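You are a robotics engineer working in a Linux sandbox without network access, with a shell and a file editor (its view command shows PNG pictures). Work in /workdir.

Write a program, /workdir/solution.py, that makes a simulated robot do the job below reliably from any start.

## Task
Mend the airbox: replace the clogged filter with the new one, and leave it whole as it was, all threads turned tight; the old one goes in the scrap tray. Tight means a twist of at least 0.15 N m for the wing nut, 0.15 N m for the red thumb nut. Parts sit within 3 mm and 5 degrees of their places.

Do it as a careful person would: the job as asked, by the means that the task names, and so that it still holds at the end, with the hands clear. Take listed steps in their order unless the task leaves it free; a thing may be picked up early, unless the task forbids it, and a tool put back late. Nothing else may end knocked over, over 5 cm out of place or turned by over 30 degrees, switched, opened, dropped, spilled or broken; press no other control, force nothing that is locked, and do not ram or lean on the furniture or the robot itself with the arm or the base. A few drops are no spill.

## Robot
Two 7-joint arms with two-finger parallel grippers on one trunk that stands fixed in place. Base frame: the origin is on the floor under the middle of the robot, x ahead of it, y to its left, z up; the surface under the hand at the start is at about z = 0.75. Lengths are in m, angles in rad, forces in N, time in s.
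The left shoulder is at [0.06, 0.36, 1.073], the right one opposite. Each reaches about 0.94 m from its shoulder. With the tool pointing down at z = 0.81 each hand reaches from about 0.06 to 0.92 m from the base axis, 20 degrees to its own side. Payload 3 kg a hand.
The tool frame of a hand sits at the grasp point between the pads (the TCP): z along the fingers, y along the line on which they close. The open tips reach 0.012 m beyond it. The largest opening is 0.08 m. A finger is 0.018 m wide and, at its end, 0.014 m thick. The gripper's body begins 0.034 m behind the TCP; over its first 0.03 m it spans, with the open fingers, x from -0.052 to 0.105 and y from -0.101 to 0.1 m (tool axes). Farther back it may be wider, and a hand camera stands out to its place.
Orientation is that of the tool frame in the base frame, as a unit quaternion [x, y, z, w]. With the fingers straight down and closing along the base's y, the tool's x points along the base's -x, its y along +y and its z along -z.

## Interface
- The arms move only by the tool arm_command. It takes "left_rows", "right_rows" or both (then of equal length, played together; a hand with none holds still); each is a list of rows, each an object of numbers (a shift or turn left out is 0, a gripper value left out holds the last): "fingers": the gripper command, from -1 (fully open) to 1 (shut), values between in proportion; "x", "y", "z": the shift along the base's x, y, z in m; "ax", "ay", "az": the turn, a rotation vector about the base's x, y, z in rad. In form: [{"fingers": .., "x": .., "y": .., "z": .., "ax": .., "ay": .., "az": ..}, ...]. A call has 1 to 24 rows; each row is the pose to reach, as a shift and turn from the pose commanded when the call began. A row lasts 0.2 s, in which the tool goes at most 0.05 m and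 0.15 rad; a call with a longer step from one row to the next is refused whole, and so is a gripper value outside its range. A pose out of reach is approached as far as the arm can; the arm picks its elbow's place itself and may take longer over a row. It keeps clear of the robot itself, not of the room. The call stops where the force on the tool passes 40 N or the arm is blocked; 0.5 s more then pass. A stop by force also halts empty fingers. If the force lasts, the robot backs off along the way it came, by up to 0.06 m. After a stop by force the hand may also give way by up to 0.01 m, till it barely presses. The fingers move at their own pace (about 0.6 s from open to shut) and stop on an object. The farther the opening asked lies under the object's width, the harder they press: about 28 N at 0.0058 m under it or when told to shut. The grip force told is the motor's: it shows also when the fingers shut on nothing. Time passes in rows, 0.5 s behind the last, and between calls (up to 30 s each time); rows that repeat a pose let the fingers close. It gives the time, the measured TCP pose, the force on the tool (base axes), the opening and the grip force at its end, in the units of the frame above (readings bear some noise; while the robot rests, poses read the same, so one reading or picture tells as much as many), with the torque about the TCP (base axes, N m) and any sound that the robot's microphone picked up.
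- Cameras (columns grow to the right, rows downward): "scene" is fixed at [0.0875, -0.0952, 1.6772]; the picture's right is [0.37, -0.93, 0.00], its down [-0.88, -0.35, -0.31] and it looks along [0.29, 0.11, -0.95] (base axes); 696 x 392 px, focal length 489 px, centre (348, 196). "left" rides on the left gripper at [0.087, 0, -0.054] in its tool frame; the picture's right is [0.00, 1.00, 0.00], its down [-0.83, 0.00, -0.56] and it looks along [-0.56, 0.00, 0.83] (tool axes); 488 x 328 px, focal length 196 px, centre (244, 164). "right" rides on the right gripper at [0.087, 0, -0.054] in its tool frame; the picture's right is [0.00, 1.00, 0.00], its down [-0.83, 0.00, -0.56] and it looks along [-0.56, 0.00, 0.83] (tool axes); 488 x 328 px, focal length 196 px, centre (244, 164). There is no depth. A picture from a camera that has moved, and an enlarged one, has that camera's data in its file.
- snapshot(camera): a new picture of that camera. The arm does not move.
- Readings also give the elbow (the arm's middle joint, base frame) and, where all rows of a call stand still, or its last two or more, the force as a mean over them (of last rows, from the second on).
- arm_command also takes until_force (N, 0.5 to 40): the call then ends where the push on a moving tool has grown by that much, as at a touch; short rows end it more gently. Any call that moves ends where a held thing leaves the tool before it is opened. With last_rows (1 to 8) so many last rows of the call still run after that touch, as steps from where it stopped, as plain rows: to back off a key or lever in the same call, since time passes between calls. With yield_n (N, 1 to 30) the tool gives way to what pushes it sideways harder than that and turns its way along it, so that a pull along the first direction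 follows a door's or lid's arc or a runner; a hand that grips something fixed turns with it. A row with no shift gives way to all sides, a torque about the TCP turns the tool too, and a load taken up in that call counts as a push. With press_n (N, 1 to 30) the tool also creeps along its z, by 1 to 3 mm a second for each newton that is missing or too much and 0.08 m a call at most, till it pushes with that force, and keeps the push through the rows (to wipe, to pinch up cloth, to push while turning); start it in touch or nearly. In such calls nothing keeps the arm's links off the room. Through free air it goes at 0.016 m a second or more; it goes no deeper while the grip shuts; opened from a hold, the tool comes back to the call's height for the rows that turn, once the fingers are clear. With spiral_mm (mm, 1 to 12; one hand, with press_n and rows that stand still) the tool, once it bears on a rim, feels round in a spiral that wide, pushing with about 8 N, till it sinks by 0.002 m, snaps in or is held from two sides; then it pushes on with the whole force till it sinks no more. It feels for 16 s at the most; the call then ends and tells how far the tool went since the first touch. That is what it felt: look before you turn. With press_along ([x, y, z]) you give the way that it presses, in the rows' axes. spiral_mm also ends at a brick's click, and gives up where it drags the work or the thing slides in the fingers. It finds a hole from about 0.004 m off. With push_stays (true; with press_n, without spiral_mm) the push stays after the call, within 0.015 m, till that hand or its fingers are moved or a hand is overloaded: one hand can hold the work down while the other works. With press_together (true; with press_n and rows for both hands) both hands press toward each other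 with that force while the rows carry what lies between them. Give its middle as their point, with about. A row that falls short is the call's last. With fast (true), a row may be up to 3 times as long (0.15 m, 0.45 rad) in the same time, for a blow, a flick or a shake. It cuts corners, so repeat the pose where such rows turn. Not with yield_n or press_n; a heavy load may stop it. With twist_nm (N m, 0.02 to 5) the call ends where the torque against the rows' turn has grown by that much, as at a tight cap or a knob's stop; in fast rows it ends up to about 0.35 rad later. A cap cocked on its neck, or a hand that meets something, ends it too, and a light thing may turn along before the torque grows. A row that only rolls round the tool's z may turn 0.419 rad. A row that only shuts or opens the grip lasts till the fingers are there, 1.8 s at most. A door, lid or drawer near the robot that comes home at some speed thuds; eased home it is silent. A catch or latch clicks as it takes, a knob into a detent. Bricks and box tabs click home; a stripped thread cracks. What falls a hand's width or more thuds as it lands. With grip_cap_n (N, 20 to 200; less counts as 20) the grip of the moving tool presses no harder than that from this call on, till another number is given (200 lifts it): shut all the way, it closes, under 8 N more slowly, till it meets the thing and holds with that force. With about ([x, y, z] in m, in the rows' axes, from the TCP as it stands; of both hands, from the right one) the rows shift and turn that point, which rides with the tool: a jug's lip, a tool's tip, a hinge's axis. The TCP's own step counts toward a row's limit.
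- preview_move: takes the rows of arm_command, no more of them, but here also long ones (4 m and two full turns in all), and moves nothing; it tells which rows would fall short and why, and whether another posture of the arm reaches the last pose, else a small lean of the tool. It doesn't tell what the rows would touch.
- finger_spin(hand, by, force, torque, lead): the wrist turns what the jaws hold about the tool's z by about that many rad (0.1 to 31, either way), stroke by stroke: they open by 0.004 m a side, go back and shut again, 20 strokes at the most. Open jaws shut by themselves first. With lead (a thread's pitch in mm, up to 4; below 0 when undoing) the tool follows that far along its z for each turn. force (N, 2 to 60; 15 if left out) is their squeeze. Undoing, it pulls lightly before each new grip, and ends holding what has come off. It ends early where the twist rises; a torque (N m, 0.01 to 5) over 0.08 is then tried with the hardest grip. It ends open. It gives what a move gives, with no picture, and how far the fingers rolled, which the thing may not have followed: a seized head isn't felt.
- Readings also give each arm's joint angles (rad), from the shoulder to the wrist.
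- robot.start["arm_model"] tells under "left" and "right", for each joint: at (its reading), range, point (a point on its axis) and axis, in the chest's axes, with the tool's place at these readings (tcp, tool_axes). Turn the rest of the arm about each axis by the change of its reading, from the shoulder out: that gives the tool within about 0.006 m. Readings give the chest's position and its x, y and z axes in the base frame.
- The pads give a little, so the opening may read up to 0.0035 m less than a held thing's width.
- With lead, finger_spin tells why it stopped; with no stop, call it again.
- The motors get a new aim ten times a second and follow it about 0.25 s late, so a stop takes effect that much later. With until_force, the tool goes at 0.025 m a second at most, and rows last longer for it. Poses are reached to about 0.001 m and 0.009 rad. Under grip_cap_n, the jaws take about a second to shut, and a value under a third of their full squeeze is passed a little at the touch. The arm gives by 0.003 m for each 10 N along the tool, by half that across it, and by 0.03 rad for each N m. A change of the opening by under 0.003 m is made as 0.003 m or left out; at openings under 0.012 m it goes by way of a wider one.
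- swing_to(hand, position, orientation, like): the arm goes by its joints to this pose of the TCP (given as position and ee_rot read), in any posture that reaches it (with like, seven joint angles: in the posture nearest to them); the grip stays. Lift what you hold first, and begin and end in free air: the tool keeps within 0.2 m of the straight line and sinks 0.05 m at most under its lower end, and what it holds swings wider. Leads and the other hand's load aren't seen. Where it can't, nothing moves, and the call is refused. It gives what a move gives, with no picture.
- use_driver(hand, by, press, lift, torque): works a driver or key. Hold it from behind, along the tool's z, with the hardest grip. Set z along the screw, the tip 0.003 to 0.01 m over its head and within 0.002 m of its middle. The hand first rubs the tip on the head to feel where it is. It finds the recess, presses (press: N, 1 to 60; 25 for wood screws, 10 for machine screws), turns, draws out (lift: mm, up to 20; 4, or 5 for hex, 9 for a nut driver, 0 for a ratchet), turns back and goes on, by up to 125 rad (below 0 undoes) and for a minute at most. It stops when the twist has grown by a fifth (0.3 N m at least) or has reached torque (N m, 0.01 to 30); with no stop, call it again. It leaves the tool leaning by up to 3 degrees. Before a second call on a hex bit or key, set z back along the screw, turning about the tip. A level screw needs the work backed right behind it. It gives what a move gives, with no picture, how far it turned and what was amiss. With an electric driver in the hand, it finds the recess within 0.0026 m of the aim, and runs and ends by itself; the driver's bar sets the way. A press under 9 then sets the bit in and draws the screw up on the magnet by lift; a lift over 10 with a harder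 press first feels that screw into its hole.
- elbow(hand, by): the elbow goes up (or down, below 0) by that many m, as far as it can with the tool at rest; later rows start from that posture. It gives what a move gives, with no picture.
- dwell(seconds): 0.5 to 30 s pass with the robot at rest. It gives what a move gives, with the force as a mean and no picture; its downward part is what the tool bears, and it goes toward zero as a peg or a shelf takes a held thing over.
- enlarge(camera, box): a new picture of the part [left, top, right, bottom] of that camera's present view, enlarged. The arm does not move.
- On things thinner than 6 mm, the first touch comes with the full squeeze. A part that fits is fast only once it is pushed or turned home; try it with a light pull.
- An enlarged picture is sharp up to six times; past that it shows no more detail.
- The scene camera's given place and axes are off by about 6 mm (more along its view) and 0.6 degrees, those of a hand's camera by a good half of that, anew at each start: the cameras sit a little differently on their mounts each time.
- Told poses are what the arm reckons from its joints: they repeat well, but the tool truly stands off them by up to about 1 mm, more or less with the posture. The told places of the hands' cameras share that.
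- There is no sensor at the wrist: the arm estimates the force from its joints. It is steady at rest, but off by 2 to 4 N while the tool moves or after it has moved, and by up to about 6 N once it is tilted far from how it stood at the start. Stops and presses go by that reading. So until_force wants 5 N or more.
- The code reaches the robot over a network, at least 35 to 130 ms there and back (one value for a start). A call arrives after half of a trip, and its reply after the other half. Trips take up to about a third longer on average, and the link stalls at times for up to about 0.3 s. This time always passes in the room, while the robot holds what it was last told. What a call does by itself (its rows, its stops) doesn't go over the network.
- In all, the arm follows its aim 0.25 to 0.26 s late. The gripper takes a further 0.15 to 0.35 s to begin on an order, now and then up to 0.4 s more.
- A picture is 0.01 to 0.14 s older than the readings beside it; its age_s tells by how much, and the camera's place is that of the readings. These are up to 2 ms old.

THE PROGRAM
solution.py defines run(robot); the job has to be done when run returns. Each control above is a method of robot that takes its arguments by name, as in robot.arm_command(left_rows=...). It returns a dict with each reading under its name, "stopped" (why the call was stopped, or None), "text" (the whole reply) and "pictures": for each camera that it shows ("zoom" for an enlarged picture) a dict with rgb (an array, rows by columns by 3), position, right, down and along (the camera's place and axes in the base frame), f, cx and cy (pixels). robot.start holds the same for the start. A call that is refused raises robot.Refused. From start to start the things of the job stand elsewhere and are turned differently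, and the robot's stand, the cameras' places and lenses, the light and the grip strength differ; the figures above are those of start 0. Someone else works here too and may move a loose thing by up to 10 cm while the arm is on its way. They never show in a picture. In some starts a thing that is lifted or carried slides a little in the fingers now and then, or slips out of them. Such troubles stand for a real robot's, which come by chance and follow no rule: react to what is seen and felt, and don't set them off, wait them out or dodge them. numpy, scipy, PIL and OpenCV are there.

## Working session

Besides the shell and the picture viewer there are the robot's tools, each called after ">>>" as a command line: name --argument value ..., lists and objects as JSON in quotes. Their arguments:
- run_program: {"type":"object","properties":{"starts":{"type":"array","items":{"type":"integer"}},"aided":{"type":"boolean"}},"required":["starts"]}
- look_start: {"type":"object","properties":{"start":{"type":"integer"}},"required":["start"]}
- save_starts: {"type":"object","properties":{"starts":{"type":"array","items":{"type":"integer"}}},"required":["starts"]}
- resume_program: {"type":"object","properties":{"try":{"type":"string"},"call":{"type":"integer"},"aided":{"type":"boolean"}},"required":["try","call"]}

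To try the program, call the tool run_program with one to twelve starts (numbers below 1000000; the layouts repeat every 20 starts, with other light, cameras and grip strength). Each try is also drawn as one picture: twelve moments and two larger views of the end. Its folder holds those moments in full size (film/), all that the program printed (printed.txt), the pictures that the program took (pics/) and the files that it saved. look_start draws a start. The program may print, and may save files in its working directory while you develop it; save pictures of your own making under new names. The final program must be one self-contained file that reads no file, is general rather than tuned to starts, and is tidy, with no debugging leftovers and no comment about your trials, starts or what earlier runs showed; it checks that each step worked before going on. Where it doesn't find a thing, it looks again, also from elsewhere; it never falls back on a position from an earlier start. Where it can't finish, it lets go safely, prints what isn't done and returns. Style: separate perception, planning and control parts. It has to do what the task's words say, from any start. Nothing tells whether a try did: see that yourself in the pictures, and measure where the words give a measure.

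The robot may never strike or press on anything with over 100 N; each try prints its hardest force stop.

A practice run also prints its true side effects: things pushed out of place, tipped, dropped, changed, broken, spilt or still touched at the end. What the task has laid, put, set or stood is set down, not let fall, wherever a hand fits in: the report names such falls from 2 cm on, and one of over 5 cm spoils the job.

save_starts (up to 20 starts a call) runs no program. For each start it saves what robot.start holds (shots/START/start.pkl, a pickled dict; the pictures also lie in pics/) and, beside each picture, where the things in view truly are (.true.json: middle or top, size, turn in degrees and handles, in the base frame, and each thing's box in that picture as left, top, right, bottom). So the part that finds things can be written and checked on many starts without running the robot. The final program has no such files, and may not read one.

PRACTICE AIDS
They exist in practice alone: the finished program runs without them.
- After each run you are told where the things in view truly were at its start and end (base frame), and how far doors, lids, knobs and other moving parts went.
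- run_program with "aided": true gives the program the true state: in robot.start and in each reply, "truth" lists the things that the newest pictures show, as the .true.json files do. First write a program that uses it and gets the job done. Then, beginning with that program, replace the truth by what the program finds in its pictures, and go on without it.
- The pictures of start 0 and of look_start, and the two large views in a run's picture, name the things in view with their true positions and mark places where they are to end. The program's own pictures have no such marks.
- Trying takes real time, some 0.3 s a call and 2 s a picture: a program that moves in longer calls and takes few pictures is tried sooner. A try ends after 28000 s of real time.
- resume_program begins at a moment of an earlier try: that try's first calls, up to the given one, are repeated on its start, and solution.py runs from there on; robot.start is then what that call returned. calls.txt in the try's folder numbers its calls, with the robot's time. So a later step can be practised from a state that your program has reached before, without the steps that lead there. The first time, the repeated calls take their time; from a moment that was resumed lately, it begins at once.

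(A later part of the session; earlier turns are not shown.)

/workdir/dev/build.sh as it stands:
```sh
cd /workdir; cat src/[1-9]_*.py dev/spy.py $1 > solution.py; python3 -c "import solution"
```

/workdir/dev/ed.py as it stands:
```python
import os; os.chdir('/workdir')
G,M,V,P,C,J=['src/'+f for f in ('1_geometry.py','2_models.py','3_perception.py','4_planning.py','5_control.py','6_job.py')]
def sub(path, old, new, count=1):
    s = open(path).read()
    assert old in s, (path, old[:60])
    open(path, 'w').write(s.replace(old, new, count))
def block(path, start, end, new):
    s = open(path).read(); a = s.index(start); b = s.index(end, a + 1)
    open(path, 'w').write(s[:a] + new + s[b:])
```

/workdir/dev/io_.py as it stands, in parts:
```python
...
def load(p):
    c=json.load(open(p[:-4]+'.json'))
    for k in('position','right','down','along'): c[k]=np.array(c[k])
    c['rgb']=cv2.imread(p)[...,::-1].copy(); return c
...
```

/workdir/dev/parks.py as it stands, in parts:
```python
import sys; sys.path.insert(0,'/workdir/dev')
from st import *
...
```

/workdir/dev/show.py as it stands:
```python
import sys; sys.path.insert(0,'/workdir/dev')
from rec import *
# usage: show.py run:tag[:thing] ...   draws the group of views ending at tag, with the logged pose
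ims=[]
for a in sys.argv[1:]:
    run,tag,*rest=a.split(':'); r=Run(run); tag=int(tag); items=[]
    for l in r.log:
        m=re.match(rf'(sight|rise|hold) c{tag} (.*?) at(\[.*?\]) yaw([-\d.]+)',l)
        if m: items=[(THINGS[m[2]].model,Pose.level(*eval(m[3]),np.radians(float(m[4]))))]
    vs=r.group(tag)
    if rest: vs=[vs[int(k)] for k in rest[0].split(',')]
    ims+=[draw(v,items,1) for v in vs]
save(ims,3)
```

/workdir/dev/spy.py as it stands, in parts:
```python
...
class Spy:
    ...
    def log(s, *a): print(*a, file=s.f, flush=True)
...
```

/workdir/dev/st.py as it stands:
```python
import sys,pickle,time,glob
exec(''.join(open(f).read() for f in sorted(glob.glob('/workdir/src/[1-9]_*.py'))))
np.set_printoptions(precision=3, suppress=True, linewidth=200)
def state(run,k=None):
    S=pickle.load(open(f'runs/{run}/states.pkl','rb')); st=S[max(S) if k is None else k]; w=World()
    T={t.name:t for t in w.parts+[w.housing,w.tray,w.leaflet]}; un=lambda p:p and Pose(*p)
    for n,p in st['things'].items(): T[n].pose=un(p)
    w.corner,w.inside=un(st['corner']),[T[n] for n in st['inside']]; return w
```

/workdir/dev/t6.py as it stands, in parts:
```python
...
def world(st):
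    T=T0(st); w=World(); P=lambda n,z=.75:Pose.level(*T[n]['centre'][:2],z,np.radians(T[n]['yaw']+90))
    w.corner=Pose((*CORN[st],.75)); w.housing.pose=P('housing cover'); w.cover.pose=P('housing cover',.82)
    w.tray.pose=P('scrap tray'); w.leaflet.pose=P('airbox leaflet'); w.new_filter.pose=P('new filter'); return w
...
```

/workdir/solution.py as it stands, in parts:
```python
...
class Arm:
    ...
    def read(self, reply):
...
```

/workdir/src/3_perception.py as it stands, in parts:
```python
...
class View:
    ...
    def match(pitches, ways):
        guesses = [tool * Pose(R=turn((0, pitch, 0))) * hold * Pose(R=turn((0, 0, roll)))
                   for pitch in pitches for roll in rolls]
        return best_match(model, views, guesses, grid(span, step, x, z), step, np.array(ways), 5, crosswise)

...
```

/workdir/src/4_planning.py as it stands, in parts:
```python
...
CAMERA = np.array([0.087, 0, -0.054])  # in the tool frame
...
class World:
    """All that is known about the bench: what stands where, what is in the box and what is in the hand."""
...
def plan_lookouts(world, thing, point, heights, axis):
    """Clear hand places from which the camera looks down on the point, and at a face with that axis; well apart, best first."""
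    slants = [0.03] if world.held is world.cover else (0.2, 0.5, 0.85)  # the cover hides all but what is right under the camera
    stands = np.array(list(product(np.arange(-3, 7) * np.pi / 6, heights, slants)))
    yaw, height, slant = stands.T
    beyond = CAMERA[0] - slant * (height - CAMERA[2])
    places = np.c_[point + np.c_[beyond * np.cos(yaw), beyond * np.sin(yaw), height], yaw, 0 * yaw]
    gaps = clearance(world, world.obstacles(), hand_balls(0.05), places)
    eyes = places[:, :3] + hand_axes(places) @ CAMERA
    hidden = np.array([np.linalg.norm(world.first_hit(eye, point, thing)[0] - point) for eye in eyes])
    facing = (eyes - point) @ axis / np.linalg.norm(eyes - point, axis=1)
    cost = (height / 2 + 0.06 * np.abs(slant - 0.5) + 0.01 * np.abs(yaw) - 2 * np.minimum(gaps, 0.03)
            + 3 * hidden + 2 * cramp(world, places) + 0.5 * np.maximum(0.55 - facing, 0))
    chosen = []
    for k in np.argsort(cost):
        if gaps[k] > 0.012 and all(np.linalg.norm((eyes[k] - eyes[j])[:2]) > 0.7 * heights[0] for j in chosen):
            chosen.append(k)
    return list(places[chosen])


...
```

```bash
cd /workdir; cp -r src /tmp/src_067; grep -B6 -A3 "passed its limit" runs/067_start124/log.txt | cut -c1-170; echo; grep -E "^(FALSIFY|down|HUNT|SLIPPED|STEP|MAKE|STALE|examined)" runs/067_start123/log.txt | cut -c1-150 | head -60; python3 - <<'E'
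import glob,re,numpy as np
E={}
for f in glob.glob('runs/067_start*/log.txt'):
    for l in open(f):
        m=re.match(r'sight c\d+ (.*?) at.*err\[(.*?)\].* (-?\d\.\d{4})$',l.strip())
        if m and float(m[3])>0.36:
            e=np.array(m[2].split(),float); E.setdefault(m[1].replace('left ','').replace('right ',''),[]).append((np.hypot(*e[:2]),float(m[3])))
for k,v in E.items(): v=np.array(v); print(k,len(v),np.percentile(v[:,0],[50,90,99,100]).round(1),np.percentile(v[:,1],[0,5,50]).round(2))
E
```

```text
  c305 t570 n10  p[0.444, -0.2533, 0.8732] y-0.00 F[0.5, 0.0, -2.5] Mz-0.08 w0.0333 g30.2 q-0.0,-0.2  
  c306 t571 n2  p[0.4441, -0.2538, 0.8314] y0.00 F[1.0, -1.2, 0.1] Mz0.08 w0.0333 g30.2 q0.1,-0.2  
  c307 t573 n5 {'until_force': 10} p[0.4437, -0.2536, 0.8095] y0.00 F[1.6, -0.3, 1.1] Mz0.03 w0.0333 g30.1 q0.2,-0.2  
STALE c308 right thumb nut [ 0.5  -0.19] -> [0.444, -0.225, 0.759] 111.0 0
hold c309 wing nut at[0.4448, -0.2535, 0.7938] yaw-179.4 err[ 0.8   0.45 -0.21] tyaw0.0 tilt0 0.7200 p[-1.08  0.02 15.72] r[ -0.04   0.   179.51]
  c310 t574 n1  p[0.4429, -0.2531, 0.8003] y0.00 F[0.7, 0.7, 0.2] Mz-0.01 w0.0333 g29.9 q0.2,-0.2  
  c311 t576 n7 {'until_force': 7} p[0.4428, -0.2532, 0.7803] y0.00 F[0.8, -0.8, -0.8] Mz-0.05 w0.0333 g29.8 q0.3,-0.1 STOP row 6 : force on tool passed its limit at 40 N 
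  c312 t577 n1  p[0.443, -0.2533, 0.7905] y0.00 F[3.2, -0.2, -1.2] Mz-0.07 w0.0333 g30.1 q0.3,-0.2  
  c313 t578 n5 {'until_force': 7} p[0.4424, -0.2532, 0.7804] y0.00 F[2.4, -0.6, -0.3] Mz0.01 w0.0333 g30.2 q0.3,-0.1 STOP row 4 : force on tool changed by as much as was 
down c313 wing nut 0.0149 [0.442, -0.253, 0.78, 0.0, 0.0] 0.0053

STEP c0 0
STEP c28 1
FALSIFY c74 right thumb nut at [0.43 0.28 0.75] meets scrap tray [0.38 0.3  0.75] believed [0.31 0.26 0.75] -0.009
STALE c81 scrap tray [0.31 0.26] -> [0.381, 0.297, 0.765] -100.0 0
down c87 right thumb nut 0.0267 [0.43, 0.277, 0.793, -0.002, 0.0] 0.0064
HUNT c95 scrap tray
down c108 right thumb nut -0.0005 [0.28, 0.276, 0.766, -0.002, -0.0] 0.0040
STEP c112 2
FALSIFY c161 left thumb nut at [0.44 0.28 0.75] meets scrap tray [0.38 0.3  0.75] believed [0.36 0.36 0.75] -0.008
down c170 left thumb nut 0.0297 [0.444, 0.277, 0.796, 0.006, 0.0] 0.0020
HUNT c177 scrap tray
down c195 left thumb nut -0.0001 [0.534, -0.13, 0.766, 1.047, -0.0] 0.0028
STEP c199 3
FALSIFY c221 cover at [ 0.4  -0.28  0.75] meets new filter [ 0.42 -0.17  0.75] believed [ 0.42 -0.09  0.75] -0.008
STALE c227 new filter [ 0.42 -0.09] -> [0.424, -0.173, 0.779] 11.0 0
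HUNT c231 new filter
examined c238 new filter at[0.437, -0.1747, 0.7525] yaw137.6 err[ 5.51 -1.18  1.54] tyaw101.0 tilt0 0.2626 [0.4231, -0.181, 0.779] 0.7508
down c256 cover -0.0008 [0.399, -0.353, 0.77, 0.0, 0.05] 0.0067
STEP c260 4
down c324 wing nut 0.0004 [0.339, -0.174, 0.765, -0.002, 0.0] 0.0083
STEP c328 5
down c345 end plate -0.0003 [0.58, -0.202, 0.767, -1.043, 0.0] 0.0000
STEP c349 6
down c375 clogged filter -0.0002 [0.38, 0.298, 0.813, -0.002, -0.0] 0.0020
STEP c380 7
HUNT c409 left thumb nut
examined c441 left thumb nut at[0.5472, -0.142, 0.7485] yaw-150.9 err[  5.4  -17.37  -9.21] tyaw-69.0 tilt0 1.4275 [0.5359, -0.1318, 0.759] 0.0794
examined c464 left thumb nut at[0.5374, -0.1441, 0.7829] yaw-150.4 err[ -4.38 -19.51  25.12] tyaw-69.0 tilt0 1.4342 [0.5392, -0.1325, 0.759] 0.0809
HUNT c478 wing nut
examined c497 wing nut at[0.6018, -0.3006, 0.7398] yaw-0.0 0.0000 [0.6189, -0.2835, 0.758] 0.0000
examined c504 wing nut at[0.6385, -0.3548, 0.7376] yaw31.7 0.0244 [0.6551, -0.3353, 0.758] 0.1663
examined c512 wing nut at[0.3825, 0.0314, 0.839] yaw117.8 err[ 40.37 211.62  77.06] tyaw0.0 tilt0 2.0801 [0.3942, 0.0285, 0.8298] 0.1421
examined c521 wing nut at[0.3245, -0.1753, 0.7614] yaw124.9 1.5612 [0.3387, -0.1726, 0.758] 0.0141
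examined c527 wing nut at[0.4322, -0.2291, 0.7734] yaw19.9 err[100.72 -52.53  15.9 ] tyaw0.0 tilt0 1.5109 [0.4605, -0.2154, 0.758] 0.0559
examined c534 wing nut at[0.3534, -0.0464, 0.8407] yaw-85.9 1.5636 [0.3684, -0.056, 0.8292] 0.2253
examined c545 wing nut at[0.307, -0.0432, 0.8236] yaw124.4 0.0452 [0.3237, -0.0562, 0.8298] 0.0860
examined c549 wing nut at[0.4348, -0.4533, 0.7598] yaw31.8 0.0777 [0.458, -0.4512, 0.758] 0.1673
examined c555 wing nut at[0.6489, -0.361, 0.7422] yaw43.5 0.0497 [0.6648, -0.3449, 0.758] 0.1360
examined c573 wing nut at[0.3296, -0.1716, 0.767] yaw137.5 1.6070 [0.3399, -0.1762, 0.758] 0.0113
examined c591 wing nut at[0.2754, 0.0161, 0.819] yaw0.3 3.0894 [0.2783, 0.0332, 0.8154] 0.2540
examined c602 wing nut at[0.2246, -0.1662, 0.7621] yaw-1.1 err[-106.45    7.63    3.16] tyaw0.0 tilt0 1.6880 [0.2167, -0.1683, 0.758] 0.0873
examined c619 wing nut at[0.3443, 0.2474, 0.8435] yaw80.8 2.9779 [0.3612, 0.2659, 0.8208] 0.2329
examined c629 wing nut at[0.2258, 0.4077, 0.7338] yaw58.5 0.0350 [0.2466, 0.4129, 0.758] 0.1910
HUNT c666 end plate
examined c687 end plate at[0.5798, -0.2022, 0.7528] yaw-0.4 err[0.31 0.46 3.22] tyaw-60.0 tilt0 0.1117 [0.5791, -0.2023, 0.76] 0.9076
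down c700 new filter -0.0003 [0.473, -0.187, 0.814, -1.052, -0.0] 0.1657
examined c711 new filter at[0.4718, -0.1879, 0.7504] yaw-1.8 err[-0.06 -0.11  0.43] tyaw38.0 tilt0 0.0079 [0.4691, -0.1807, 0.779] 0.8946
STEP c742 8
STEP c769 9
STEP c886 10
STEP c916 11
STEP c1025 12
thumb nut 162 [0.6 1.  1.4 1.8] [0.67 0.71 0.78]
cover 131 [0.6 1.  1.5 1.6] [0.42 0.6  0.71]
scrap tray 43 [1.  2.5 3.5 3.7] [0.46 0.51 0.73]
new filter 34 [0.6 1.  1.5 1.7] [0.75 0.77 0.88]
wing nut 60 [0.6 1.  2.2 3.4] [0.44 0.69 0.78]
housing 82 [0.6 1.1 1.3 1.5] [0.63 0.67 0.73]
end plate 48 [0.6 1.  1.1 1.1] [0.64 0.66 0.73]
clogged filter 24 [0.6 0.8 1.  1. ] [0.67 0.68 0.76]
```

```bash
cd /workdir && awk '/^STEP c380/{p=1} p{print} /^HUNT c409/{exit}' runs/067_start123/log.txt | cut -c1-200 | tail -32; awk '/^examined c687/{p=1} p{print} /^STEP c742/{exit}' runs/067_start123/log.txt | grep -v "^  c" | cut -c1-180;  python3 dev/show.py 067_start123:408 067_start123:406 2>&1 | tail -2
```

```text
STEP c380 7
  c381 t647 n1  p[0.3794, 0.2967, 0.8579] y-0.00 F[1.0, 1.5, 0.1] Mz0.02 w0.0107 g0.1 q0.8,0.3  
  c382 t648 n3  p[0.3849, 0.2184, 0.8583] y-0.02 F[1.2, 0.5, 1.2] Mz-0.03 w0.0107 g0.0 q0.6,0.3  
  c383 t649 n0 {'hand': 'right', 'by': 0.3} p[0.385, 0.2187, 0.8583] y-0.02 F[1.3, 0.3, 0.8] Mz-0.02 w0.0107 g0.1 q0.6,0.3  
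  c384 t651 n3  p[0.3907, 0.1397, 0.8583] y-0.02 F[1.8, 1.7, -0.1] Mz-0.08 w0.0107 g0.1 q0.5,0.2  
  c385 t652 n3  p[0.3963, 0.0618, 0.858] y-0.04 F[0.8, 2.4, 0.8] Mz0.12 w0.0107 g0.0 q0.3,0.2  
  c386 t653 n3  p[0.4015, -0.0172, 0.8585] y-0.05 F[0.0, 0.6, 0.8] Mz-0.06 w0.0107 g0.1 q0.2,0.2  
  c387 t654 n3  p[0.407, -0.0946, 0.8586] y-0.06 F[0.2, 1.9, 0.6] Mz0.02 w0.0107 g0.1 q0.1,0.1  
  c388 t656 n3  p[0.4123, -0.1736, 0.8583] y-0.07 F[0.2, 2.0, 0.7] Mz-0.02 w0.0107 g0.0 q0.0,-0.0  
  c389 t656 n1  p[0.4123, -0.1735, 0.853] y-0.07 F[0.8, 1.5, 1.1] Mz0.02 w0.0107 g0.0 q0.0,-0.0  
grip c389 new filter [0.422, -0.174, 0.81, -0.075, -0.2]
  c390 t657 n1  p[0.4123, -0.1734, 0.8531] y-0.07 F[0.8, 1.6, 1.0] Mz0.02 w0.0107 g0.2 q0.0,-0.0  
  c391 t659 n5 {'until_force': 8} p[0.4171, -0.174, 0.8306] y-0.07 F[0.5, 2.3, 0.5] Mz-0.12 w0.0107 g0.0 q0.1,-0.1  
  c392 t660 n6 {'until_force': 8} p[0.4223, -0.1734, 0.8091] y-0.07 F[1.2, 1.9, 0.1] Mz-0.16 w0.0107 g0.1 q0.2,-0.2  
  c393 t666 n1  p[0.4222, -0.1734, 0.8093] y-0.07 F[0.9, 1.7, 0.4] Mz-0.14 w0.0204 g0.0 q0.2,-0.2  
  c394 t667 n3  p[0.4165, -0.1737, 0.8337] y-0.07 F[1.1, 1.1, -1.1] Mz-0.17 w0.0204 g0.0 q0.1,-0.1  
  c395 t669 n1  p[0.4171, -0.1739, 0.853] y-0.07 F[0.6, 1.2, -0.9] Mz-0.12 w0.0207 g0.2 q0.0,-0.0  
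  c396 t670 n3  p[0.4159, -0.1661, 0.8532] y-0.32 F[0.0, 1.1, -0.7] Mz0.0 w0.0207 g0.1 q0.0,0.0  
  c397 t672 n3  p[0.4154, -0.1576, 0.8538] y-0.57 F[0.3, 0.9, -1.7] Mz0.07 w0.0207 g0.1 q0.0,0.1  
  c398 t673 n3  p[0.4145, -0.1501, 0.8534] y-0.81 F[0.9, 1.0, -0.8] Mz0.04 w0.0207 g0.0 q0.1,0.1  
  c399 t674 n3  p[0.4141, -0.1428, 0.8545] y-1.06 F[0.8, -0.2, -1.2] Mz-0.13 w0.0207 g0.0 q0.1,0.1  
hold c401 new filter at[0.4072, -0.1311, 0.7965] yaw-60.6 err[-0.47  0.16 -0.28] tyaw45.0 tilt15 0.5904 p[ 9.9  -0.12 58.76] r[ 0.    9.65 -0.  ]
  c402 t676 n5  p[0.4135, -0.1427, 0.9902] y-1.05 F[1.2, 0.9, -1.1] Mz-0.03 w0.0207 g0.1 q-0.3,0.1  
  c403 t679 n9  p[0.2898, -0.0452, 0.9897] y-0.00 F[1.7, 1.1, -0.1] Mz0.0 w0.0207 g0.0 q-0.4,0.2  
  c404 t680 n0 {'hand': 'right', 'position': [0.2903910652968178, -0.045325633342343186, 0.99], 'like': [0.9388128258686292, 0.0, 0.0, 2.684, 0.0, 0.824, 0.9388128258686292], 'orientation': [0.0, 1.0,
straightened c404 [ 0.89 -0.37  0.05  2.68  0.02  0.82  0.93]
hold c406 new filter at[0.2804, -0.045, 0.9309] yaw-0.1 err[-0.81 -0.   -0.49] tyaw105.0 tilt11 0.7686 p[ 9.93  0.09 58.87] r[ 0.    9.65 -0.  ]
  c407 t682 n8  p[0.4953, -0.1297, 0.9897] y0.00 F[0.6, -0.1, -0.7] Mz0.01 w0.0207 g0.1 q-0.1,-0.2  
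  c408 t684 n2  p[0.4948, -0.1296, 0.9594] y-0.00 F[0.6, 0.0, -0.6] Mz0.09 w0.0207 g0.1 q-0.0,-0.2  
sight c409 left thumb nut at[0.5223, -0.1414, 0.75] yaw60.0 err[-11.75 -12.38   0.  ] tyaw-69.0 tilt0 0.0000
HUNT c409 left thumb nut
examined c687 end plate at[0.5798, -0.2022, 0.7528] yaw-0.4 err[0.31 0.46 3.22] tyaw-60.0 tilt0 0.1117 [0.5791, -0.2023, 0.76] 0.9076
sight c692 cover at[0.4, -0.3526, 0.75] yaw1.6 err[0.   0.44 0.  ] tyaw1.0 tilt0 0.4209
hold c697 new filter at[0.4699, -0.1832, 0.8019] yaw-60.3 err[ 0.34 -0.4  -0.54] tyaw46.0 tilt10 0.6793 p[ 7.33 -0.   57.73] r[ 0.    9.65 -0.  ]
down c700 new filter -0.0003 [0.473, -0.187, 0.814, -1.052, -0.0] 0.1657
examined c711 new filter at[0.4718, -0.1879, 0.7504] yaw-1.8 err[-0.06 -0.11  0.43] tyaw38.0 tilt0 0.0079 [0.4691, -0.1807, 0.779] 0.8946
sight c716 housing at[0.3554, 0.0441, 0.75] yaw-0.2 err[0.44 0.03 0.  ] tyaw0.0 tilt0 0.7579
sight c721 new filter at[0.4715, -0.1891, 0.75] yaw-1.8 err[-0.48 -1.13  0.  ] tyaw38.0 tilt0 0.8608
grip c722 new filter [0.472, -0.189, 0.809, -0.032, 0.0]
sight c731 housing at[0.3554, 0.0439, 0.75] yaw-0.2 err[ 0.43 -0.16  0.  ] tyaw0.0 tilt0 0.7654
hold c732 new filter at[0.3544, 0.0442, 0.8646] yaw-0.2 err[-1.45 -0.76  0.57] tyaw40.0 tilt0 0.8188 p[ 0.52 -0.3  58.44] r[-0. -0. -0.]
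fit c738 new filter 0.0004 [-0.06  0.11]
sight c742 new filter at[0.3564, 0.0444, 0.754] yaw-0.2 err[ 0.38 -0.64  0.  ] tyaw41.0 tilt0 0.8414
STEP c742 8
```

```bash
cd /workdir && cat > /tmp/e5.py <<'E'
import sys; sys.path.insert(0,'/workdir/dev')
from ed import *
sub(P, '''    slants = [0.03] if world.held is world.cover else (0.2, 0.5, 0.85)  # the cover hides all but what is right under the camera
''', '''    slants = np.array([0.2, 0.5, 0.85])
    if load := world.held:  # the camera has to look past it
        slants = np.unique(np.minimum(slants, (CAMERA[0] - load.model.hull[:, 0].max()) / (load.grip_z - CAMERA[2]) - 0.2))
''')
E
python3 /tmp/e5.py; python3 dev/final.py; python3 - <<'E'
import sys; sys.path.insert(0,'/workdir/dev')
from st import *
w=World()
for p in w.parts: print(p.name,(CAMERA[0]-p.model.hull[:,0].max())/(p.grip_z-CAMERA[2])-0.2)
E
grep -E "^(INJECT|down|HUNT|SLIPPED|STEP|MAKE|STALE|examined|pour|inside|clues|TROUBLE)" runs/062_start147/log.txt | awk '/^STEP c[0-9]+ 4/{p=1} p' | cut -c1-170 | tail -48
```

```text
unused in no_handicap {'pose'}
unused in any_grips {'world'}
unused in flanks {'eye'}
never used: []
undefined: []
2672 lines; longest 128
right thumb nut 0.874722523359446
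left thumb nut 0.874722523359446
wing nut 0.9600704414011367
cover 0.07027027027027016
end plate 0.4700342496871848
clogged filter 0.2131834068621879
new filter 0.2131834068621879
examined c859 wing nut at[0.4544, 0.2485, 0.8217] yaw47.2 err[-13.1   -9.69  61.76] tyaw-46.0 tilt90 1.5639 [0.4697, 0.2362, 0.8206] 0.2590
clues c863 wing nut [[0.488, 0.255, 0.821], [0.459, 0.245, 0.821]] T([0.473, 0.264, 0.76], -136.0, 90) H([0.447, -0.007], -68.0)
examined c870 wing nut at[0.476, 0.248, 0.8338] yaw2.1 err[ -3.05 -21.22  74.04] tyaw-46.0 tilt90 1.5450 [0.4883, 0.2549, 0.8206] 0.2537
clues c874 wing nut [[0.265, -0.184, 0.758], [0.482, 0.244, 0.821]] T([0.473, 0.264, 0.76], -136.0, 90) H([0.447, -0.007], -68.0)
examined c885 wing nut at[0.275, -0.1683, 0.7665] yaw-0.2 2.1879 [0.2647, -0.184, 0.758] 0.0964
clues c892 wing nut [[0.502, 0.721, 0.758], [0.474, 0.733, 0.758], [0.453, 0.035, 0.83]] TNone H([0.447, -0.007], -68.0)
examined c899 wing nut at[0.4443, 0.0284, 0.8176] yaw-11.5 1.5687 [0.4528, 0.0347, 0.8297] 0.4606
examined c899 wing nut at[0.4201, 0.0299, 0.7987] yaw-92.2 0.0521 [0.4364, 0.0291, 0.8176] 0.5529
clues c903 wing nut [[0.469, -0.038, 0.83]] TNone H([0.447, -0.007], -68.0)
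examined c910 wing nut at[0.4618, -0.0384, 0.8113] yaw-42.3 0.1440 [0.4689, -0.0382, 0.8298] 0.3003
clues c914 wing nut [[0.264, -0.342, 0.758], [0.441, -0.055, 0.83], [0.484, 0.236, 0.82]] TNone H([0.447, -0.007], -68.0)
examined c921 wing nut at[0.4379, -0.0533, 0.7969] yaw111.1 1.6261 [0.4447, -0.053, 0.815] 0.5269
examined c921 wing nut at[0.4401, -0.0534, 0.7958] yaw90.8 1.6761 [0.4299, -0.0526, 0.7965] 0.5265
examined c932 wing nut at[0.2772, -0.3504, 0.7515] yaw-144.1 2.2616 [0.2645, -0.3422, 0.758] 0.1236
clues c939 wing nut [[0.217, -1.253, 0.758], [0.182, -1.272, 0.758], [0.27, -1.24, 0.758], [0.252, -1.255, 0.758]] TNone H([0.447, -0.007], -68.0)
clues c943 wing nut [[0.473, -0.097, 0.83], [0.461, -0.056, 0.83], [0.98, -1.005, 0.758], [0.452, -0.095, 0.841], [1.041, -1.073, 0.758], [0.941, -1.021, 0.758], [0.935, 
examined c950 wing nut at[0.4653, -0.1036, 0.8377] yaw-73.8 1.4336 [0.4517, -0.0955, 0.8406] 0.1466
examined c957 wing nut at[0.4737, -0.1016, 0.8369] yaw-72.8 1.4752 [0.473, -0.0967, 0.8297] 0.1500
STEP c957 4
down c978 end plate -0.0008 [0.388, -0.264, 0.767, -0.002, -0.0] 0.0026
STEP c982 5
down c1004 new filter 0.0019 [0.379, 0.154, 0.81, -0.522, 0.0] 0.0005
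STEP c1008 6
inside c1016 wing nut [] TNone H([0.447, -0.007], -68.0)
inside c1019 wing nut [[0.074, 0.179, 0.012], [0.465, -0.357, 0.012]] TNone H([0.447, -0.007], -68.0)
HUNT c1019 wing nut
clues c1030 wing nut [[0.469, 0.244, 0.821], [0.42, 0.166, 0.817]] TNone H([0.447, -0.007], -68.0)
examined c1039 wing nut at[0.4536, 0.2526, 0.829] yaw29.9 err[-13.65  -7.8   64.79] tyaw-46.0 tilt90 2.1268 [0.469, 0.2442, 0.8206] 0.2820
examined c1046 wing nut at[0.4185, 0.1483, 0.8128] yaw166.4 err[ -61.6  -114.53   49.36] tyaw-46.0 tilt90 2.0112 [0.4201, 0.1658, 0.817] 0.5264
examined c1046 wing nut at[0.4198, 0.1603, 0.811] yaw-168.6 err[ -60.7  -104.97   48.45] tyaw-46.0 tilt90 1.8947 [0.4114, 0.1495, 0.8094] 0.5266
clues c1047 wing nut [[-0.194, 0.752, 0.758], [-0.059, 0.697, 0.758], [0.26, 0.559, 0.758], [-0.092, 0.609, 0.758], [-0.089, 0.58, 0.758], [-0.052, 0.558, 0.758], [0.276,
clues c1048 wing nut [[0.375, 0.617, 0.758], [0.349, 0.639, 0.758], [0.096, 0.706, 0.758], [0.379, 0.598, 0.758], [0.035, 0.852, 0.758], [0.068, 0.68, 0.758], [0.173, 0.5
clues c1052 wing nut [[0.419, 0.165, 0.817], [0.471, 0.236, 0.821]] T([0.473, 0.264, 0.76], -136.0, 90) H([0.447, -0.007], -68.0)
examined c1059 wing nut at[0.418, 0.1632, 0.8126] yaw-163.0 err[ -62.08 -102.62   49.35] tyaw-46.0 tilt90 1.9853 [0.4191, 0.1649, 0.817] 0.5296
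examined c1067 wing nut at[0.4608, 0.2513, 0.8192] yaw26.8 err[-12.24 -12.02  67.17] tyaw-46.0 tilt90 0.0872 [0.4712, 0.2362, 0.8206] 0.2506
clues c1072 wing nut [[0.593, 0.733, 0.758], [0.551, 0.737, 0.758], [0.419, 0.159, 0.817], [0.487, 0.251, 0.821], [0.552, 0.722, 0.758], [0.569, 0.729, 0.758]] T([0.473, 
examined c1080 wing nut at[0.4767, 0.246, 0.8262] yaw143.3 err[ -2.9  -22.46  65.84] tyaw-46.0 tilt90 1.6170 [0.4869, 0.2515, 0.8206] 0.2916
clues c1085 wing nut [[0.264, -0.185, 0.758], [0.484, 0.245, 0.821], [0.499, 0.563, 0.758], [0.399, 0.218, 0.758], [0.363, 0.193, 0.816]] T([0.473, 0.264, 0.76], -136.0, 
examined c1093 wing nut at[0.3518, 0.1824, 0.8232] yaw-169.7 1.6204 [0.3627, 0.1926, 0.8163] 0.5567
examined c1093 wing nut at[0.3359, 0.1624, 0.8263] yaw-75.0 1.6383 [0.3465, 0.1765, 0.8228] 0.5956
examined c1101 wing nut at[0.3904, 0.1962, 0.7363] yaw103.8 0.1430 [0.3987, 0.2184, 0.758] 0.2989
clues c1105 wing nut [] TNone H([0.447, -0.007], -68.0)
clues c1109 wing nut [] TNone H([0.447, -0.007], -68.0)
clues c1112 wing nut [[0.402, 0.165, 0.817], [0.264, -0.338, 0.758], [0.484, 0.235, 0.82]] TNone H([0.447, -0.007], -68.0)
examined c1124 wing nut at[0.2772, -0.3297, 0.7516] yaw-146.0 2.2726 [0.2637, -0.3382, 0.758] 0.1124
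clues c1132 wing nut [[0.854, -0.869, 0.758], [0.186, -1.247, 0.758], [0.229, -1.24, 0.758], [0.259, -1.232, 0.758]] TNone H([0.447, -0.007], -68.0)
clues c1136 wing nut [[1.041, -1.083, 0.758], [0.98, -1.003, 0.758], [1.038, -0.922, 0.758], [0.944, -1.023, 0.758]] TNone H([0.447, -0.007], -68.0)
TROUBLE c1136 Traceback (most recent call last):
```

```bash
cd /workdir && sh dev/build.sh dev/drop.py && python3 -c "import ast;ast.parse(open('solution.py').read())"; cp -r src /tmp/src_068
```

```text
(no output)
```

>>> run_program --starts '[100,101,102,103,104,106,108,109,110,112,115,118]' --aided true

```text
start 100: the program ran to its end; ended at 1312 s after 847 calls; force stops 0; side effects: none; picture: runs/068_start100/film.png
truly, at the start (base frame, m): air filter housing middle [0.377, -0.069, 0.795], turned -103.0 degrees; new filter middle [0.349, -0.277, 0.779], turned -87.0 degrees; housing cover middle [0.364, -0.065, 0.836], turned -103.0 degrees; red thumb nut middle [0.382, 0.012, 0.833], turned -103.0 degrees; red thumb nut middle [0.345, -0.143, 0.833], turned -103.0 degrees; scrap tray top [0.348, 0.138, 0.754], turned -95.0 degrees; airbox leaflet middle [0.647, -0.074, 0.883], turned -96.0 degrees; scrap tray middle [0.348, 0.138, 0.765], turned -95.0 degrees
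truly, at the end (base frame, m): air filter housing middle [0.369, -0.07, 0.795], turned -112.0 degrees; housing cover middle [0.356, -0.065, 0.836], turned -112.0 degrees; red thumb nut middle [0.386, 0.01, 0.833], turned 113.0 degrees; red thumb nut middle [0.327, -0.139, 0.833], turned 95.0 degrees; clogged filter middle [0.348, 0.138, 0.783], turned -90.0 degrees; scrap tray top [0.348, 0.138, 0.754], turned -95.0 degrees
The wing nut has slipped out of the fingers.
Looking for the wing nut.
The end plate has slipped out of the fingers.
Looking for the end plate.
The wing nut bears 0.32 N m.
The right thumb nut bears 0.31 N m.
The left thumb nut bears 0.28 N m.
The airbox is mended.
cpu 102

start 101: the program ran to its end; ended at 1692 s after 1133 calls; force stops 0; side effects: none; picture: runs/068_start101/film.png
truly, at the start (base frame, m): air filter housing middle [0.394, -0.065, 0.795], turned -104.0 degrees; new filter middle [0.385, -0.295, 0.779], turned -45.0 degrees; housing cover middle [0.38, -0.062, 0.836], turned -104.0 degrees; red thumb nut middle [0.4, 0.016, 0.833], turned -104.0 degrees; red thumb nut middle [0.361, -0.14, 0.833], turned -104.0 degrees; scrap tray top [0.413, 0.193, 0.754], turned -81.0 degrees; airbox leaflet middle [0.656, 0.054, 0.883], turned -86.0 degrees; scrap tray middle [0.413, 0.193, 0.765], turned -81.0 degrees
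truly, at the end (base frame, m): air filter housing middle [0.392, -0.072, 0.795], turned -116.0 degrees; housing cover middle [0.38, -0.066, 0.836], turned -116.0 degrees; red thumb nut middle [0.415, 0.006, 0.833], turned 59.0 degrees; red thumb nut middle [0.344, -0.138, 0.833], turned 88.0 degrees; clogged filter middle [0.412, 0.188, 0.783], turned -90.0 degrees; scrap tray top [0.413, 0.188, 0.754], turned -81.0 degrees
The right thumb nut has slipped out of the fingers.
Looking for the right thumb nut.
The left thumb nut has slipped out of the fingers.
Looking for the left thumb nut.
The wing nut has slipped out of the fingers.
Looking for the wing nut.
The end plate has slipped out of the fingers.
Looking for the end plate.
The end plate has slipped out of the fingers.
Looking for the end plate.
The wing nut bears 0.29 N m.
The right thumb nut bears 0.30 N m.
Looking for the left thumb nut.
Looking for the left thumb nut.
Looking for the left thumb nut.
The left thumb nut bears 0.24 N m.
The airbox is mended.
cpu 181

start 102: the program ran to its end; ended at 1866 s after 1040 calls; force stops 0; side effects: none; picture: runs/068_start102/film.png
truly, at the start (base frame, m): air filter housing middle [0.469, -0.102, 0.795], turned -83.0 degrees; new filter middle [0.507, -0.424, 0.779], turned -100.0 degrees; housing cover middle [0.455, -0.103, 0.836], turned -83.0 degrees; red thumb nut middle [0.445, -0.024, 0.833], turned -83.0 degrees; red thumb nut middle [0.464, -0.183, 0.833], turned -83.0 degrees; scrap tray top [0.423, 0.146, 0.754], turned -64.0 degrees; scrap tray middle [0.423, 0.146, 0.765], turned -64.0 degrees; airbox leaflet middle [0.746, -0.085, 0.883], turned -83.0 degrees
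truly, at the end (base frame, m): air filter housing middle [0.469, -0.099, 0.795], turned -77.0 degrees; housing cover middle [0.455, -0.102, 0.836], turned -78.0 degrees; red thumb nut middle [0.438, -0.024, 0.833], turned -154.0 degrees; red thumb nut middle [0.473, -0.18, 0.833], turned 127.0 degrees; clogged filter middle [0.424, 0.145, 0.783], turned -90.0 degrees; scrap tray top [0.423, 0.146, 0.754], turned -64.0 degrees
The left thumb nut has slipped out of the fingers.
Looking for the left thumb nut.
The left thumb nut has slipped out of the fingers.
Looking for the left thumb nut.
The cover has slipped out of the fingers.
Looking for the cover.
The wing nut bears 0.28 N m.
The cover has slipped out of the fingers.
Looking for the cover.
The right thumb nut bears 0.22 N m.
The left thumb nut bears 0.28 N m.
The airbox is mended.
cpu 805

start 103: the program ran to its end; ended at 1456 s after 894 calls; force stops 0; side effects: none; picture: runs/068_start103/film.png
truly, at the start (base frame, m): air filter housing middle [0.369, 0.045, 0.795], turned -92.0 degrees; new filter middle [0.424, -0.173, 0.779], turned 11.0 degrees; housing cover middle [0.355, 0.045, 0.836], turned -92.0 degrees; red thumb nut middle [0.358, 0.125, 0.833], turned -92.0 degrees; red thumb nut middle [0.352, -0.034, 0.833], turned -92.0 degrees; scrap tray top [0.381, 0.297, 0.754], turned -100.0 degrees; airbox leaflet middle [0.6, 0.126, 0.883], turned -83.0 degrees; scrap tray middle [0.381, 0.297, 0.765], turned -100.0 degrees
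truly, at the end (base frame, m): air filter housing middle [0.366, 0.046, 0.795], turned -92.0 degrees; housing cover middle [0.352, 0.047, 0.836], turned -91.0 degrees; red thumb nut middle [0.354, 0.127, 0.833], turned -86.0 degrees; red thumb nut middle [0.35, -0.033, 0.833], turned 118.0 degrees; clogged filter middle [0.382, 0.297, 0.783], turned -90.0 degrees
The end plate has slipped out of the fingers.
Looking for the end plate.
The end plate has slipped out of the fingers.
Looking for the end plate.
The end plate has slipped out of the fingers.
Looking for the end plate.
The wing nut bears 0.28 N m.
The right thumb nut bears 0.29 N m.
The left thumb nut bears 0.25 N m.
The airbox is mended.
cpu 148

start 104: the program ran to its end; ended at 1544 s after 975 calls; force stops 0; side effects: none; picture: runs/068_start104/film.png
truly, at the start (base frame, m): air filter housing middle [0.531, 0.0, 0.795], turned -102.0 degrees; new filter middle [0.561, -0.269, 0.779], turned 127.0 degrees; housing cover middle [0.517, 0.003, 0.836], turned -102.0 degrees; red thumb nut middle [0.534, 0.081, 0.833], turned -102.0 degrees; red thumb nut middle [0.5, -0.075, 0.833], turned -102.0 degrees; scrap tray top [0.535, 0.227, 0.754], turned -123.0 degrees; airbox leaflet middle [0.816, -0.068, 0.883], turned -85.0 degrees; scrap tray middle [0.535, 0.227, 0.765], turned -123.0 degrees
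truly, at the end (base frame, m): air filter housing middle [0.534, -0.003, 0.795], turned -104.0 degrees; housing cover middle [0.52, -0.001, 0.836], turned -104.0 degrees; red thumb nut middle [0.539, 0.078, 0.833], turned 103.0 degrees; red thumb nut middle [0.501, -0.078, 0.833], turned 101.0 degrees; clogged filter middle [0.534, 0.227, 0.783], turned -90.0 degrees; scrap tray top [0.535, 0.227, 0.754], turned -123.0 degrees
The wing nut has slipped out of the fingers.
Looking for the wing nut.
The wing nut has slipped out of the fingers.
Looking for the wing nut.
The wing nut bears 0.29 N m.
The cover has slipped out of the fingers.
Looking for the cover.
The right thumb nut bears 0.26 N m.
The left thumb nut bears 0.20 N m.
The airbox is mended.
cpu 243

start 106: the program ran to its end; ended at 1566 s after 1002 calls; force stops 0; side effects: none; picture: runs/068_start106/film.png
truly, at the start (base frame, m): air filter housing middle [0.358, -0.081, 0.795], turned -100.0 degrees; new filter middle [0.355, -0.277, 0.779], turned -106.0 degrees; housing cover middle [0.344, -0.078, 0.836], turned -100.0 degrees; red thumb nut middle [0.359, 0.0, 0.833], turned -100.0 degrees; red thumb nut middle [0.33, -0.157, 0.833], turned -100.0 degrees; scrap tray top [0.391, 0.166, 0.754], turned -86.0 degrees; airbox leaflet middle [0.608, -0.136, 0.883], turned -93.0 degrees; scrap tray middle [0.391, 0.166, 0.765], turned -86.0 degrees
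truly, at the end (base frame, m): air filter housing middle [0.365, -0.08, 0.795], turned -108.0 degrees; housing cover middle [0.352, -0.076, 0.836], turned -108.0 degrees; red thumb nut middle [0.376, 0.0, 0.833], turned 79.0 degrees; red thumb nut middle [0.327, -0.152, 0.833], turned 128.0 degrees; clogged filter middle [0.391, 0.166, 0.783], turned -90.0 degrees; scrap tray top [0.391, 0.166, 0.754], turned -86.0 degrees
The end plate has slipped out of the fingers.
Looking for the end plate.
The end plate has slipped out of the fingers.
Looking for the end plate.
The wing nut has slipped out of the fingers.
Looking for the wing nut.
The wing nut bears 0.30 N m.
The right thumb nut bears 0.20 N m.
The left thumb nut has slipped out of the fingers.
Looking for the left thumb nut.
The left thumb nut bears 0.22 N m.
The airbox is mended.
cpu 152

start 108: the program ran to its end; ended at 1551 s after 961 calls; force stops 0; side effects: none; picture: runs/068_start108/film.png
truly, at the start (base frame, m): air filter housing middle [0.501, -0.119, 0.795], turned -100.0 degrees; new filter middle [0.567, -0.348, 0.779], turned -44.0 degrees; housing cover middle [0.487, -0.117, 0.836], turned -100.0 degrees; red thumb nut middle [0.501, -0.038, 0.833], turned -100.0 degrees; red thumb nut middle [0.474, -0.195, 0.833], turned -100.0 degrees; scrap tray top [0.48, 0.136, 0.754], turned -76.0 degrees; scrap tray middle [0.48, 0.136, 0.765], turned -76.0 degrees; airbox leaflet middle [0.78, -0.191, 0.883], turned -87.0 degrees
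truly, at the end (base frame, m): air filter housing middle [0.499, -0.116, 0.795], turned -98.0 degrees; new filter middle [0.486, -0.115, 0.783], turned -39.0 degrees; housing cover middle [0.486, -0.115, 0.836], turned -98.0 degrees; red thumb nut middle [0.496, -0.035, 0.833], turned 52.0 degrees; red thumb nut middle [0.474, -0.194, 0.833], turned 24.0 degrees; clogged filter middle [0.481, 0.135, 0.783], turned -90.0 degrees; scrap tray top [0.48, 0.136, 0.754], turned -76.0 degrees
The wing nut has slipped out of the fingers.
Looking for the wing nut.
The wing nut bears 0.30 N m.
The cover has slipped out of the fingers.
Looking for the cover.
The right thumb nut has slipped out of the fingers.
Looking for the right thumb nut.
The right thumb nut bears 0.20 N m.
The left thumb nut has slipped out of the fingers.
Looking for the left thumb nut.
The left thumb nut bears 0.21 N m.
The airbox is mended.
cpu 280

start 109: the program ran to its end; ended at 1726 s after 1094 calls; force stops 0; side effects: none; picture: runs/068_start109/film.png
truly, at the start (base frame, m): air filter housing middle [0.394, -0.027, 0.795], turned -104.0 degrees; new filter middle [0.366, -0.311, 0.779], turned 11.0 degrees; housing cover middle [0.38, -0.024, 0.836], turned -104.0 degrees; red thumb nut middle [0.399, 0.054, 0.833], turned -104.0 degrees; red thumb nut middle [0.361, -0.101, 0.833], turned -104.0 degrees; scrap tray top [0.364, 0.261, 0.754], turned -86.0 degrees; airbox leaflet middle [0.667, -0.066, 0.883], turned -102.0 degrees; scrap tray middle [0.364, 0.261, 0.765], turned -86.0 degrees
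truly, at the end (base frame, m): air filter housing middle [0.403, -0.032, 0.795], turned -111.0 degrees; housing cover middle [0.39, -0.027, 0.836], turned -111.0 degrees; red thumb nut middle [0.418, 0.048, 0.833], turned 107.0 degrees; red thumb nut middle [0.361, -0.102, 0.833], turned -6.0 degrees; clogged filter middle [0.363, 0.261, 0.783], turned -90.0 degrees; scrap tray top [0.363, 0.261, 0.754], turned -87.0 degrees
The right thumb nut has slipped out of the fingers.
Looking for the right thumb nut.
The cover has slipped out of the fingers.
Looking for the cover.
The wing nut has slipped out of the fingers.
Looking for the wing nut.
Looking for the wing nut.
Looking for the wing nut.
The wing nut bears 0.27 N m.
The right thumb nut bears 0.21 N m.
Looking for the left thumb nut.
The left thumb nut bears 0.26 N m.
The airbox is mended.
cpu 449

start 110: the program ran to its end; ended at 1792 s after 1044 calls; force stops 1, the hardest at 56 N; side effects: none; picture: runs/068_start110/film.png
truly, at the start (base frame, m): air filter housing middle [0.374, -0.01, 0.795], turned -98.0 degrees; new filter middle [0.393, -0.202, 0.779], turned 155.0 degrees; housing cover middle [0.36, -0.009, 0.836], turned -98.0 degrees; red thumb nut middle [0.371, 0.071, 0.833], turned -98.0 degrees; red thumb nut middle [0.35, -0.088, 0.833], turned -98.0 degrees; scrap tray top [0.43, 0.308, 0.754], turned -99.0 degrees; airbox leaflet middle [0.616, -0.027, 0.883], turned -91.0 degrees; scrap tray middle [0.43, 0.308, 0.765], turned -99.0 degrees
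truly, at the end (base frame, m): air filter housing middle [0.375, -0.01, 0.795], turned -96.0 degrees; new filter middle [0.43, 0.162, 0.779], turned -55.0 degrees; filter end plate middle [0.401, -0.2, 0.757], turned 0.0 degrees; housing cover middle [0.4, -0.348, 0.766], turned 0.0 degrees; red thumb nut middle [0.31, 0.312, 0.759], turned 142.0 degrees; red thumb nut middle [0.504, 0.222, 0.759], turned 108.0 degrees; clogged filter middle [0.43, 0.307, 0.783], turned -90.0 degrees; scrap tray top [0.43, 0.308, 0.754], turned -99.0 degrees
The wing nut has slipped out of the fingers.
Looking for the wing nut.
Looking for the wing nut.
The wing nut has slipped out of the fingers.
Looking for the wing nut.
The wing nut has slipped out of the fingers.
Looking for the wing nut.
Looking for the wing nut.
Looking for the wing nut.
Stopped: the wing nut was not found.
Not done: recover the wing nut; fit the new filter; fit the end plate; fit the wing nut; fit the cover; fit the right thumb nut; fit the left thumb nut.
cpu 443

start 112: the program ran to its end; ended at 1476 s after 875 calls; force stops 0; side effects: none; picture: runs/068_start112/film.png
truly, at the start (base frame, m): air filter housing middle [0.5, -0.082, 0.795], turned -124.0 degrees; new filter middle [0.504, -0.382, 0.779], turned 117.0 degrees; housing cover middle [0.488, -0.074, 0.836], turned -124.0 degrees; red thumb nut middle [0.533, -0.008, 0.833], turned -124.0 degrees; red thumb nut middle [0.443, -0.14, 0.833], turned -124.0 degrees; scrap tray top [0.497, 0.166, 0.754], turned -121.0 degrees; scrap tray middle [0.497, 0.166, 0.765], turned -121.0 degrees; airbox leaflet middle [0.769, 0.023, 0.883], turned -90.0 degrees
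truly, at the end (base frame, m): air filter housing middle [0.498, -0.082, 0.795], turned -130.0 degrees; housing cover middle [0.487, -0.073, 0.836], turned -131.0 degrees; red thumb nut middle [0.539, -0.012, 0.833], turned 28.0 degrees; red thumb nut middle [0.435, -0.134, 0.833], turned 67.0 degrees; clogged filter middle [0.499, 0.166, 0.783], turned -90.0 degrees; scrap tray top [0.497, 0.166, 0.754], turned -121.0 degrees
The left thumb nut has slipped out of the fingers.
Looking for the left thumb nut.
The cover has slipped out of the fingers.
Looking for the cover.
The wing nut has slipped out of the fingers.
Looking for the wing nut.
The wing nut has slipped out of the fingers.
Looking for the wing nut.
The wing nut bears 0.29 N m.
The right thumb nut bears 0.43 N m.
The left thumb nut bears 0.37 N m.
The airbox is mended.
cpu 215

start 115: the program ran to its end; ended at 1627 s after 1045 calls; force stops 1, the hardest at 40 N; side effects: none; picture: runs/068_start115/film.png
truly, at the start (base frame, m): air filter housing middle [0.521, -0.105, 0.795], turned -102.0 degrees; new filter middle [0.588, -0.399, 0.779], turned -149.0 degrees; housing cover middle [0.507, -0.102, 0.836], turned -102.0 degrees; red thumb nut middle [0.523, -0.024, 0.833], turned -102.0 degrees; red thumb nut middle [0.491, -0.181, 0.833], turned -102.0 degrees; scrap tray top [0.517, 0.111, 0.754], turned -109.0 degrees; scrap tray middle [0.517, 0.111, 0.765], turned -109.0 degrees; airbox leaflet middle [0.819, -0.091, 0.883], turned -105.0 degrees
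truly, at the end (base frame, m): air filter housing middle [0.527, -0.11, 0.795], turned -107.0 degrees; new filter middle [0.514, -0.106, 0.783], turned -156.0 degrees; housing cover middle [0.513, -0.107, 0.836], turned -107.0 degrees; red thumb nut middle [0.537, -0.03, 0.833], turned 10.0 degrees; red thumb nut middle [0.491, -0.183, 0.833], turned -62.0 degrees; clogged filter middle [0.515, 0.111, 0.783], turned -90.0 degrees; scrap tray top [0.517, 0.111, 0.754], turned -109.0 degrees
The wing nut has slipped out of the fingers.
Looking for the wing nut.
The wing nut bears 0.28 N m.
The right thumb nut has slipped out of the fingers.
Looking for the right thumb nut.
The right thumb nut bears 0.21 N m.
The left thumb nut bears 0.29 N m.
The airbox is mended.
cpu 140

start 118: the program ran to its end; ended at 1396 s after 904 calls; force stops 0; side effects: none; picture: runs/068_start118/film.png
truly, at the start (base frame, m): air filter housing middle [0.462, -0.004, 0.795], turned -93.0 degrees; new filter middle [0.447, -0.265, 0.779], turned 42.0 degrees; housing cover middle [0.448, -0.004, 0.836], turned -93.0 degrees; red thumb nut middle [0.452, 0.076, 0.833], turned -93.0 degrees; red thumb nut middle [0.443, -0.083, 0.833], turned -93.0 degrees; scrap tray top [0.503, 0.276, 0.754], turned -105.0 degrees; scrap tray middle [0.503, 0.276, 0.765], turned -105.0 degrees; airbox leaflet middle [0.717, -0.009, 0.883], turned -94.0 degrees
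truly, at the end (base frame, m): air filter housing middle [0.461, -0.005, 0.795], turned -94.0 degrees; housing cover middle [0.447, -0.004, 0.836], turned -94.0 degrees; red thumb nut middle [0.453, 0.076, 0.833], turned 38.0 degrees; red thumb nut middle [0.441, -0.084, 0.833], turned 115.0 degrees; clogged filter middle [0.503, 0.278, 0.783], turned -90.0 degrees; scrap tray top [0.503, 0.276, 0.754], turned -105.0 degrees
The left thumb nut has slipped out of the fingers.
Looking for the left thumb nut.
The left thumb nut has slipped out of the fingers.
Looking for the left thumb nut.
The left thumb nut has slipped out of the fingers.
Looking for the left thumb nut.
Looking for the new filter.
The wing nut has slipped out of the fingers.
Looking for the wing nut.
The wing nut bears 0.30 N m.
The right thumb nut bears 0.28 N m.
The left thumb nut bears 0.25 N m.
The airbox is mended.
cpu 110
```

```bash
cd /workdir && python3 dev/final.py && wc -l solution.py && head -40 solution.py && ls runs | tail -5
```

```text
unused in no_handicap {'pose'}
unused in any_grips {'world'}
unused in flanks {'eye'}
never used: []
undefined: []
2672 lines; longest 128
2671 solution.py
"""Replaces the clogged filter of an airbox with the new one.

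The right hand undoes the two thumb nuts, takes off the cover, the wing nut and the end plate, sets the clogged
filter into the scrap tray, and builds the box up again round the new filter, tightening each nut by feel.
Perception fits edge models of the parts to the hand camera's pictures; planning chooses grips, free spots and
routes among the things seen; control carries them out. The job checks each step by sight and touch.
"""
from contextlib import suppress
from functools import partial
from itertools import islice, product

import cv2
import numpy as np
from scipy.spatial import cKDTree
from scipy.spatial.transform import Rotation

# ----------------------------------------------------------------------------
# Geometry
# ----------------------------------------------------------------------------


def turn(vector):
    """Rotation matrix of a rotation vector."""
    return cv2.Rodrigues(np.asarray(vector, float))[0]


def turn_vector(matrix):
    return Rotation.from_matrix(matrix).as_rotvec()


def wrap(angle, period=2 * np.pi):
    return (angle + period / 2) % period - period / 2


class Pose:
    """A rigid frame: origin p, axes as the columns of R."""

    def __init__(self, p=(0, 0, 0), R=None):
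        self.p = np.array(p, float)
        self.R = np.eye(3) if R is None else np.array(R, float)
068_start109
068_start110
068_start112
068_start115
068_start118
```

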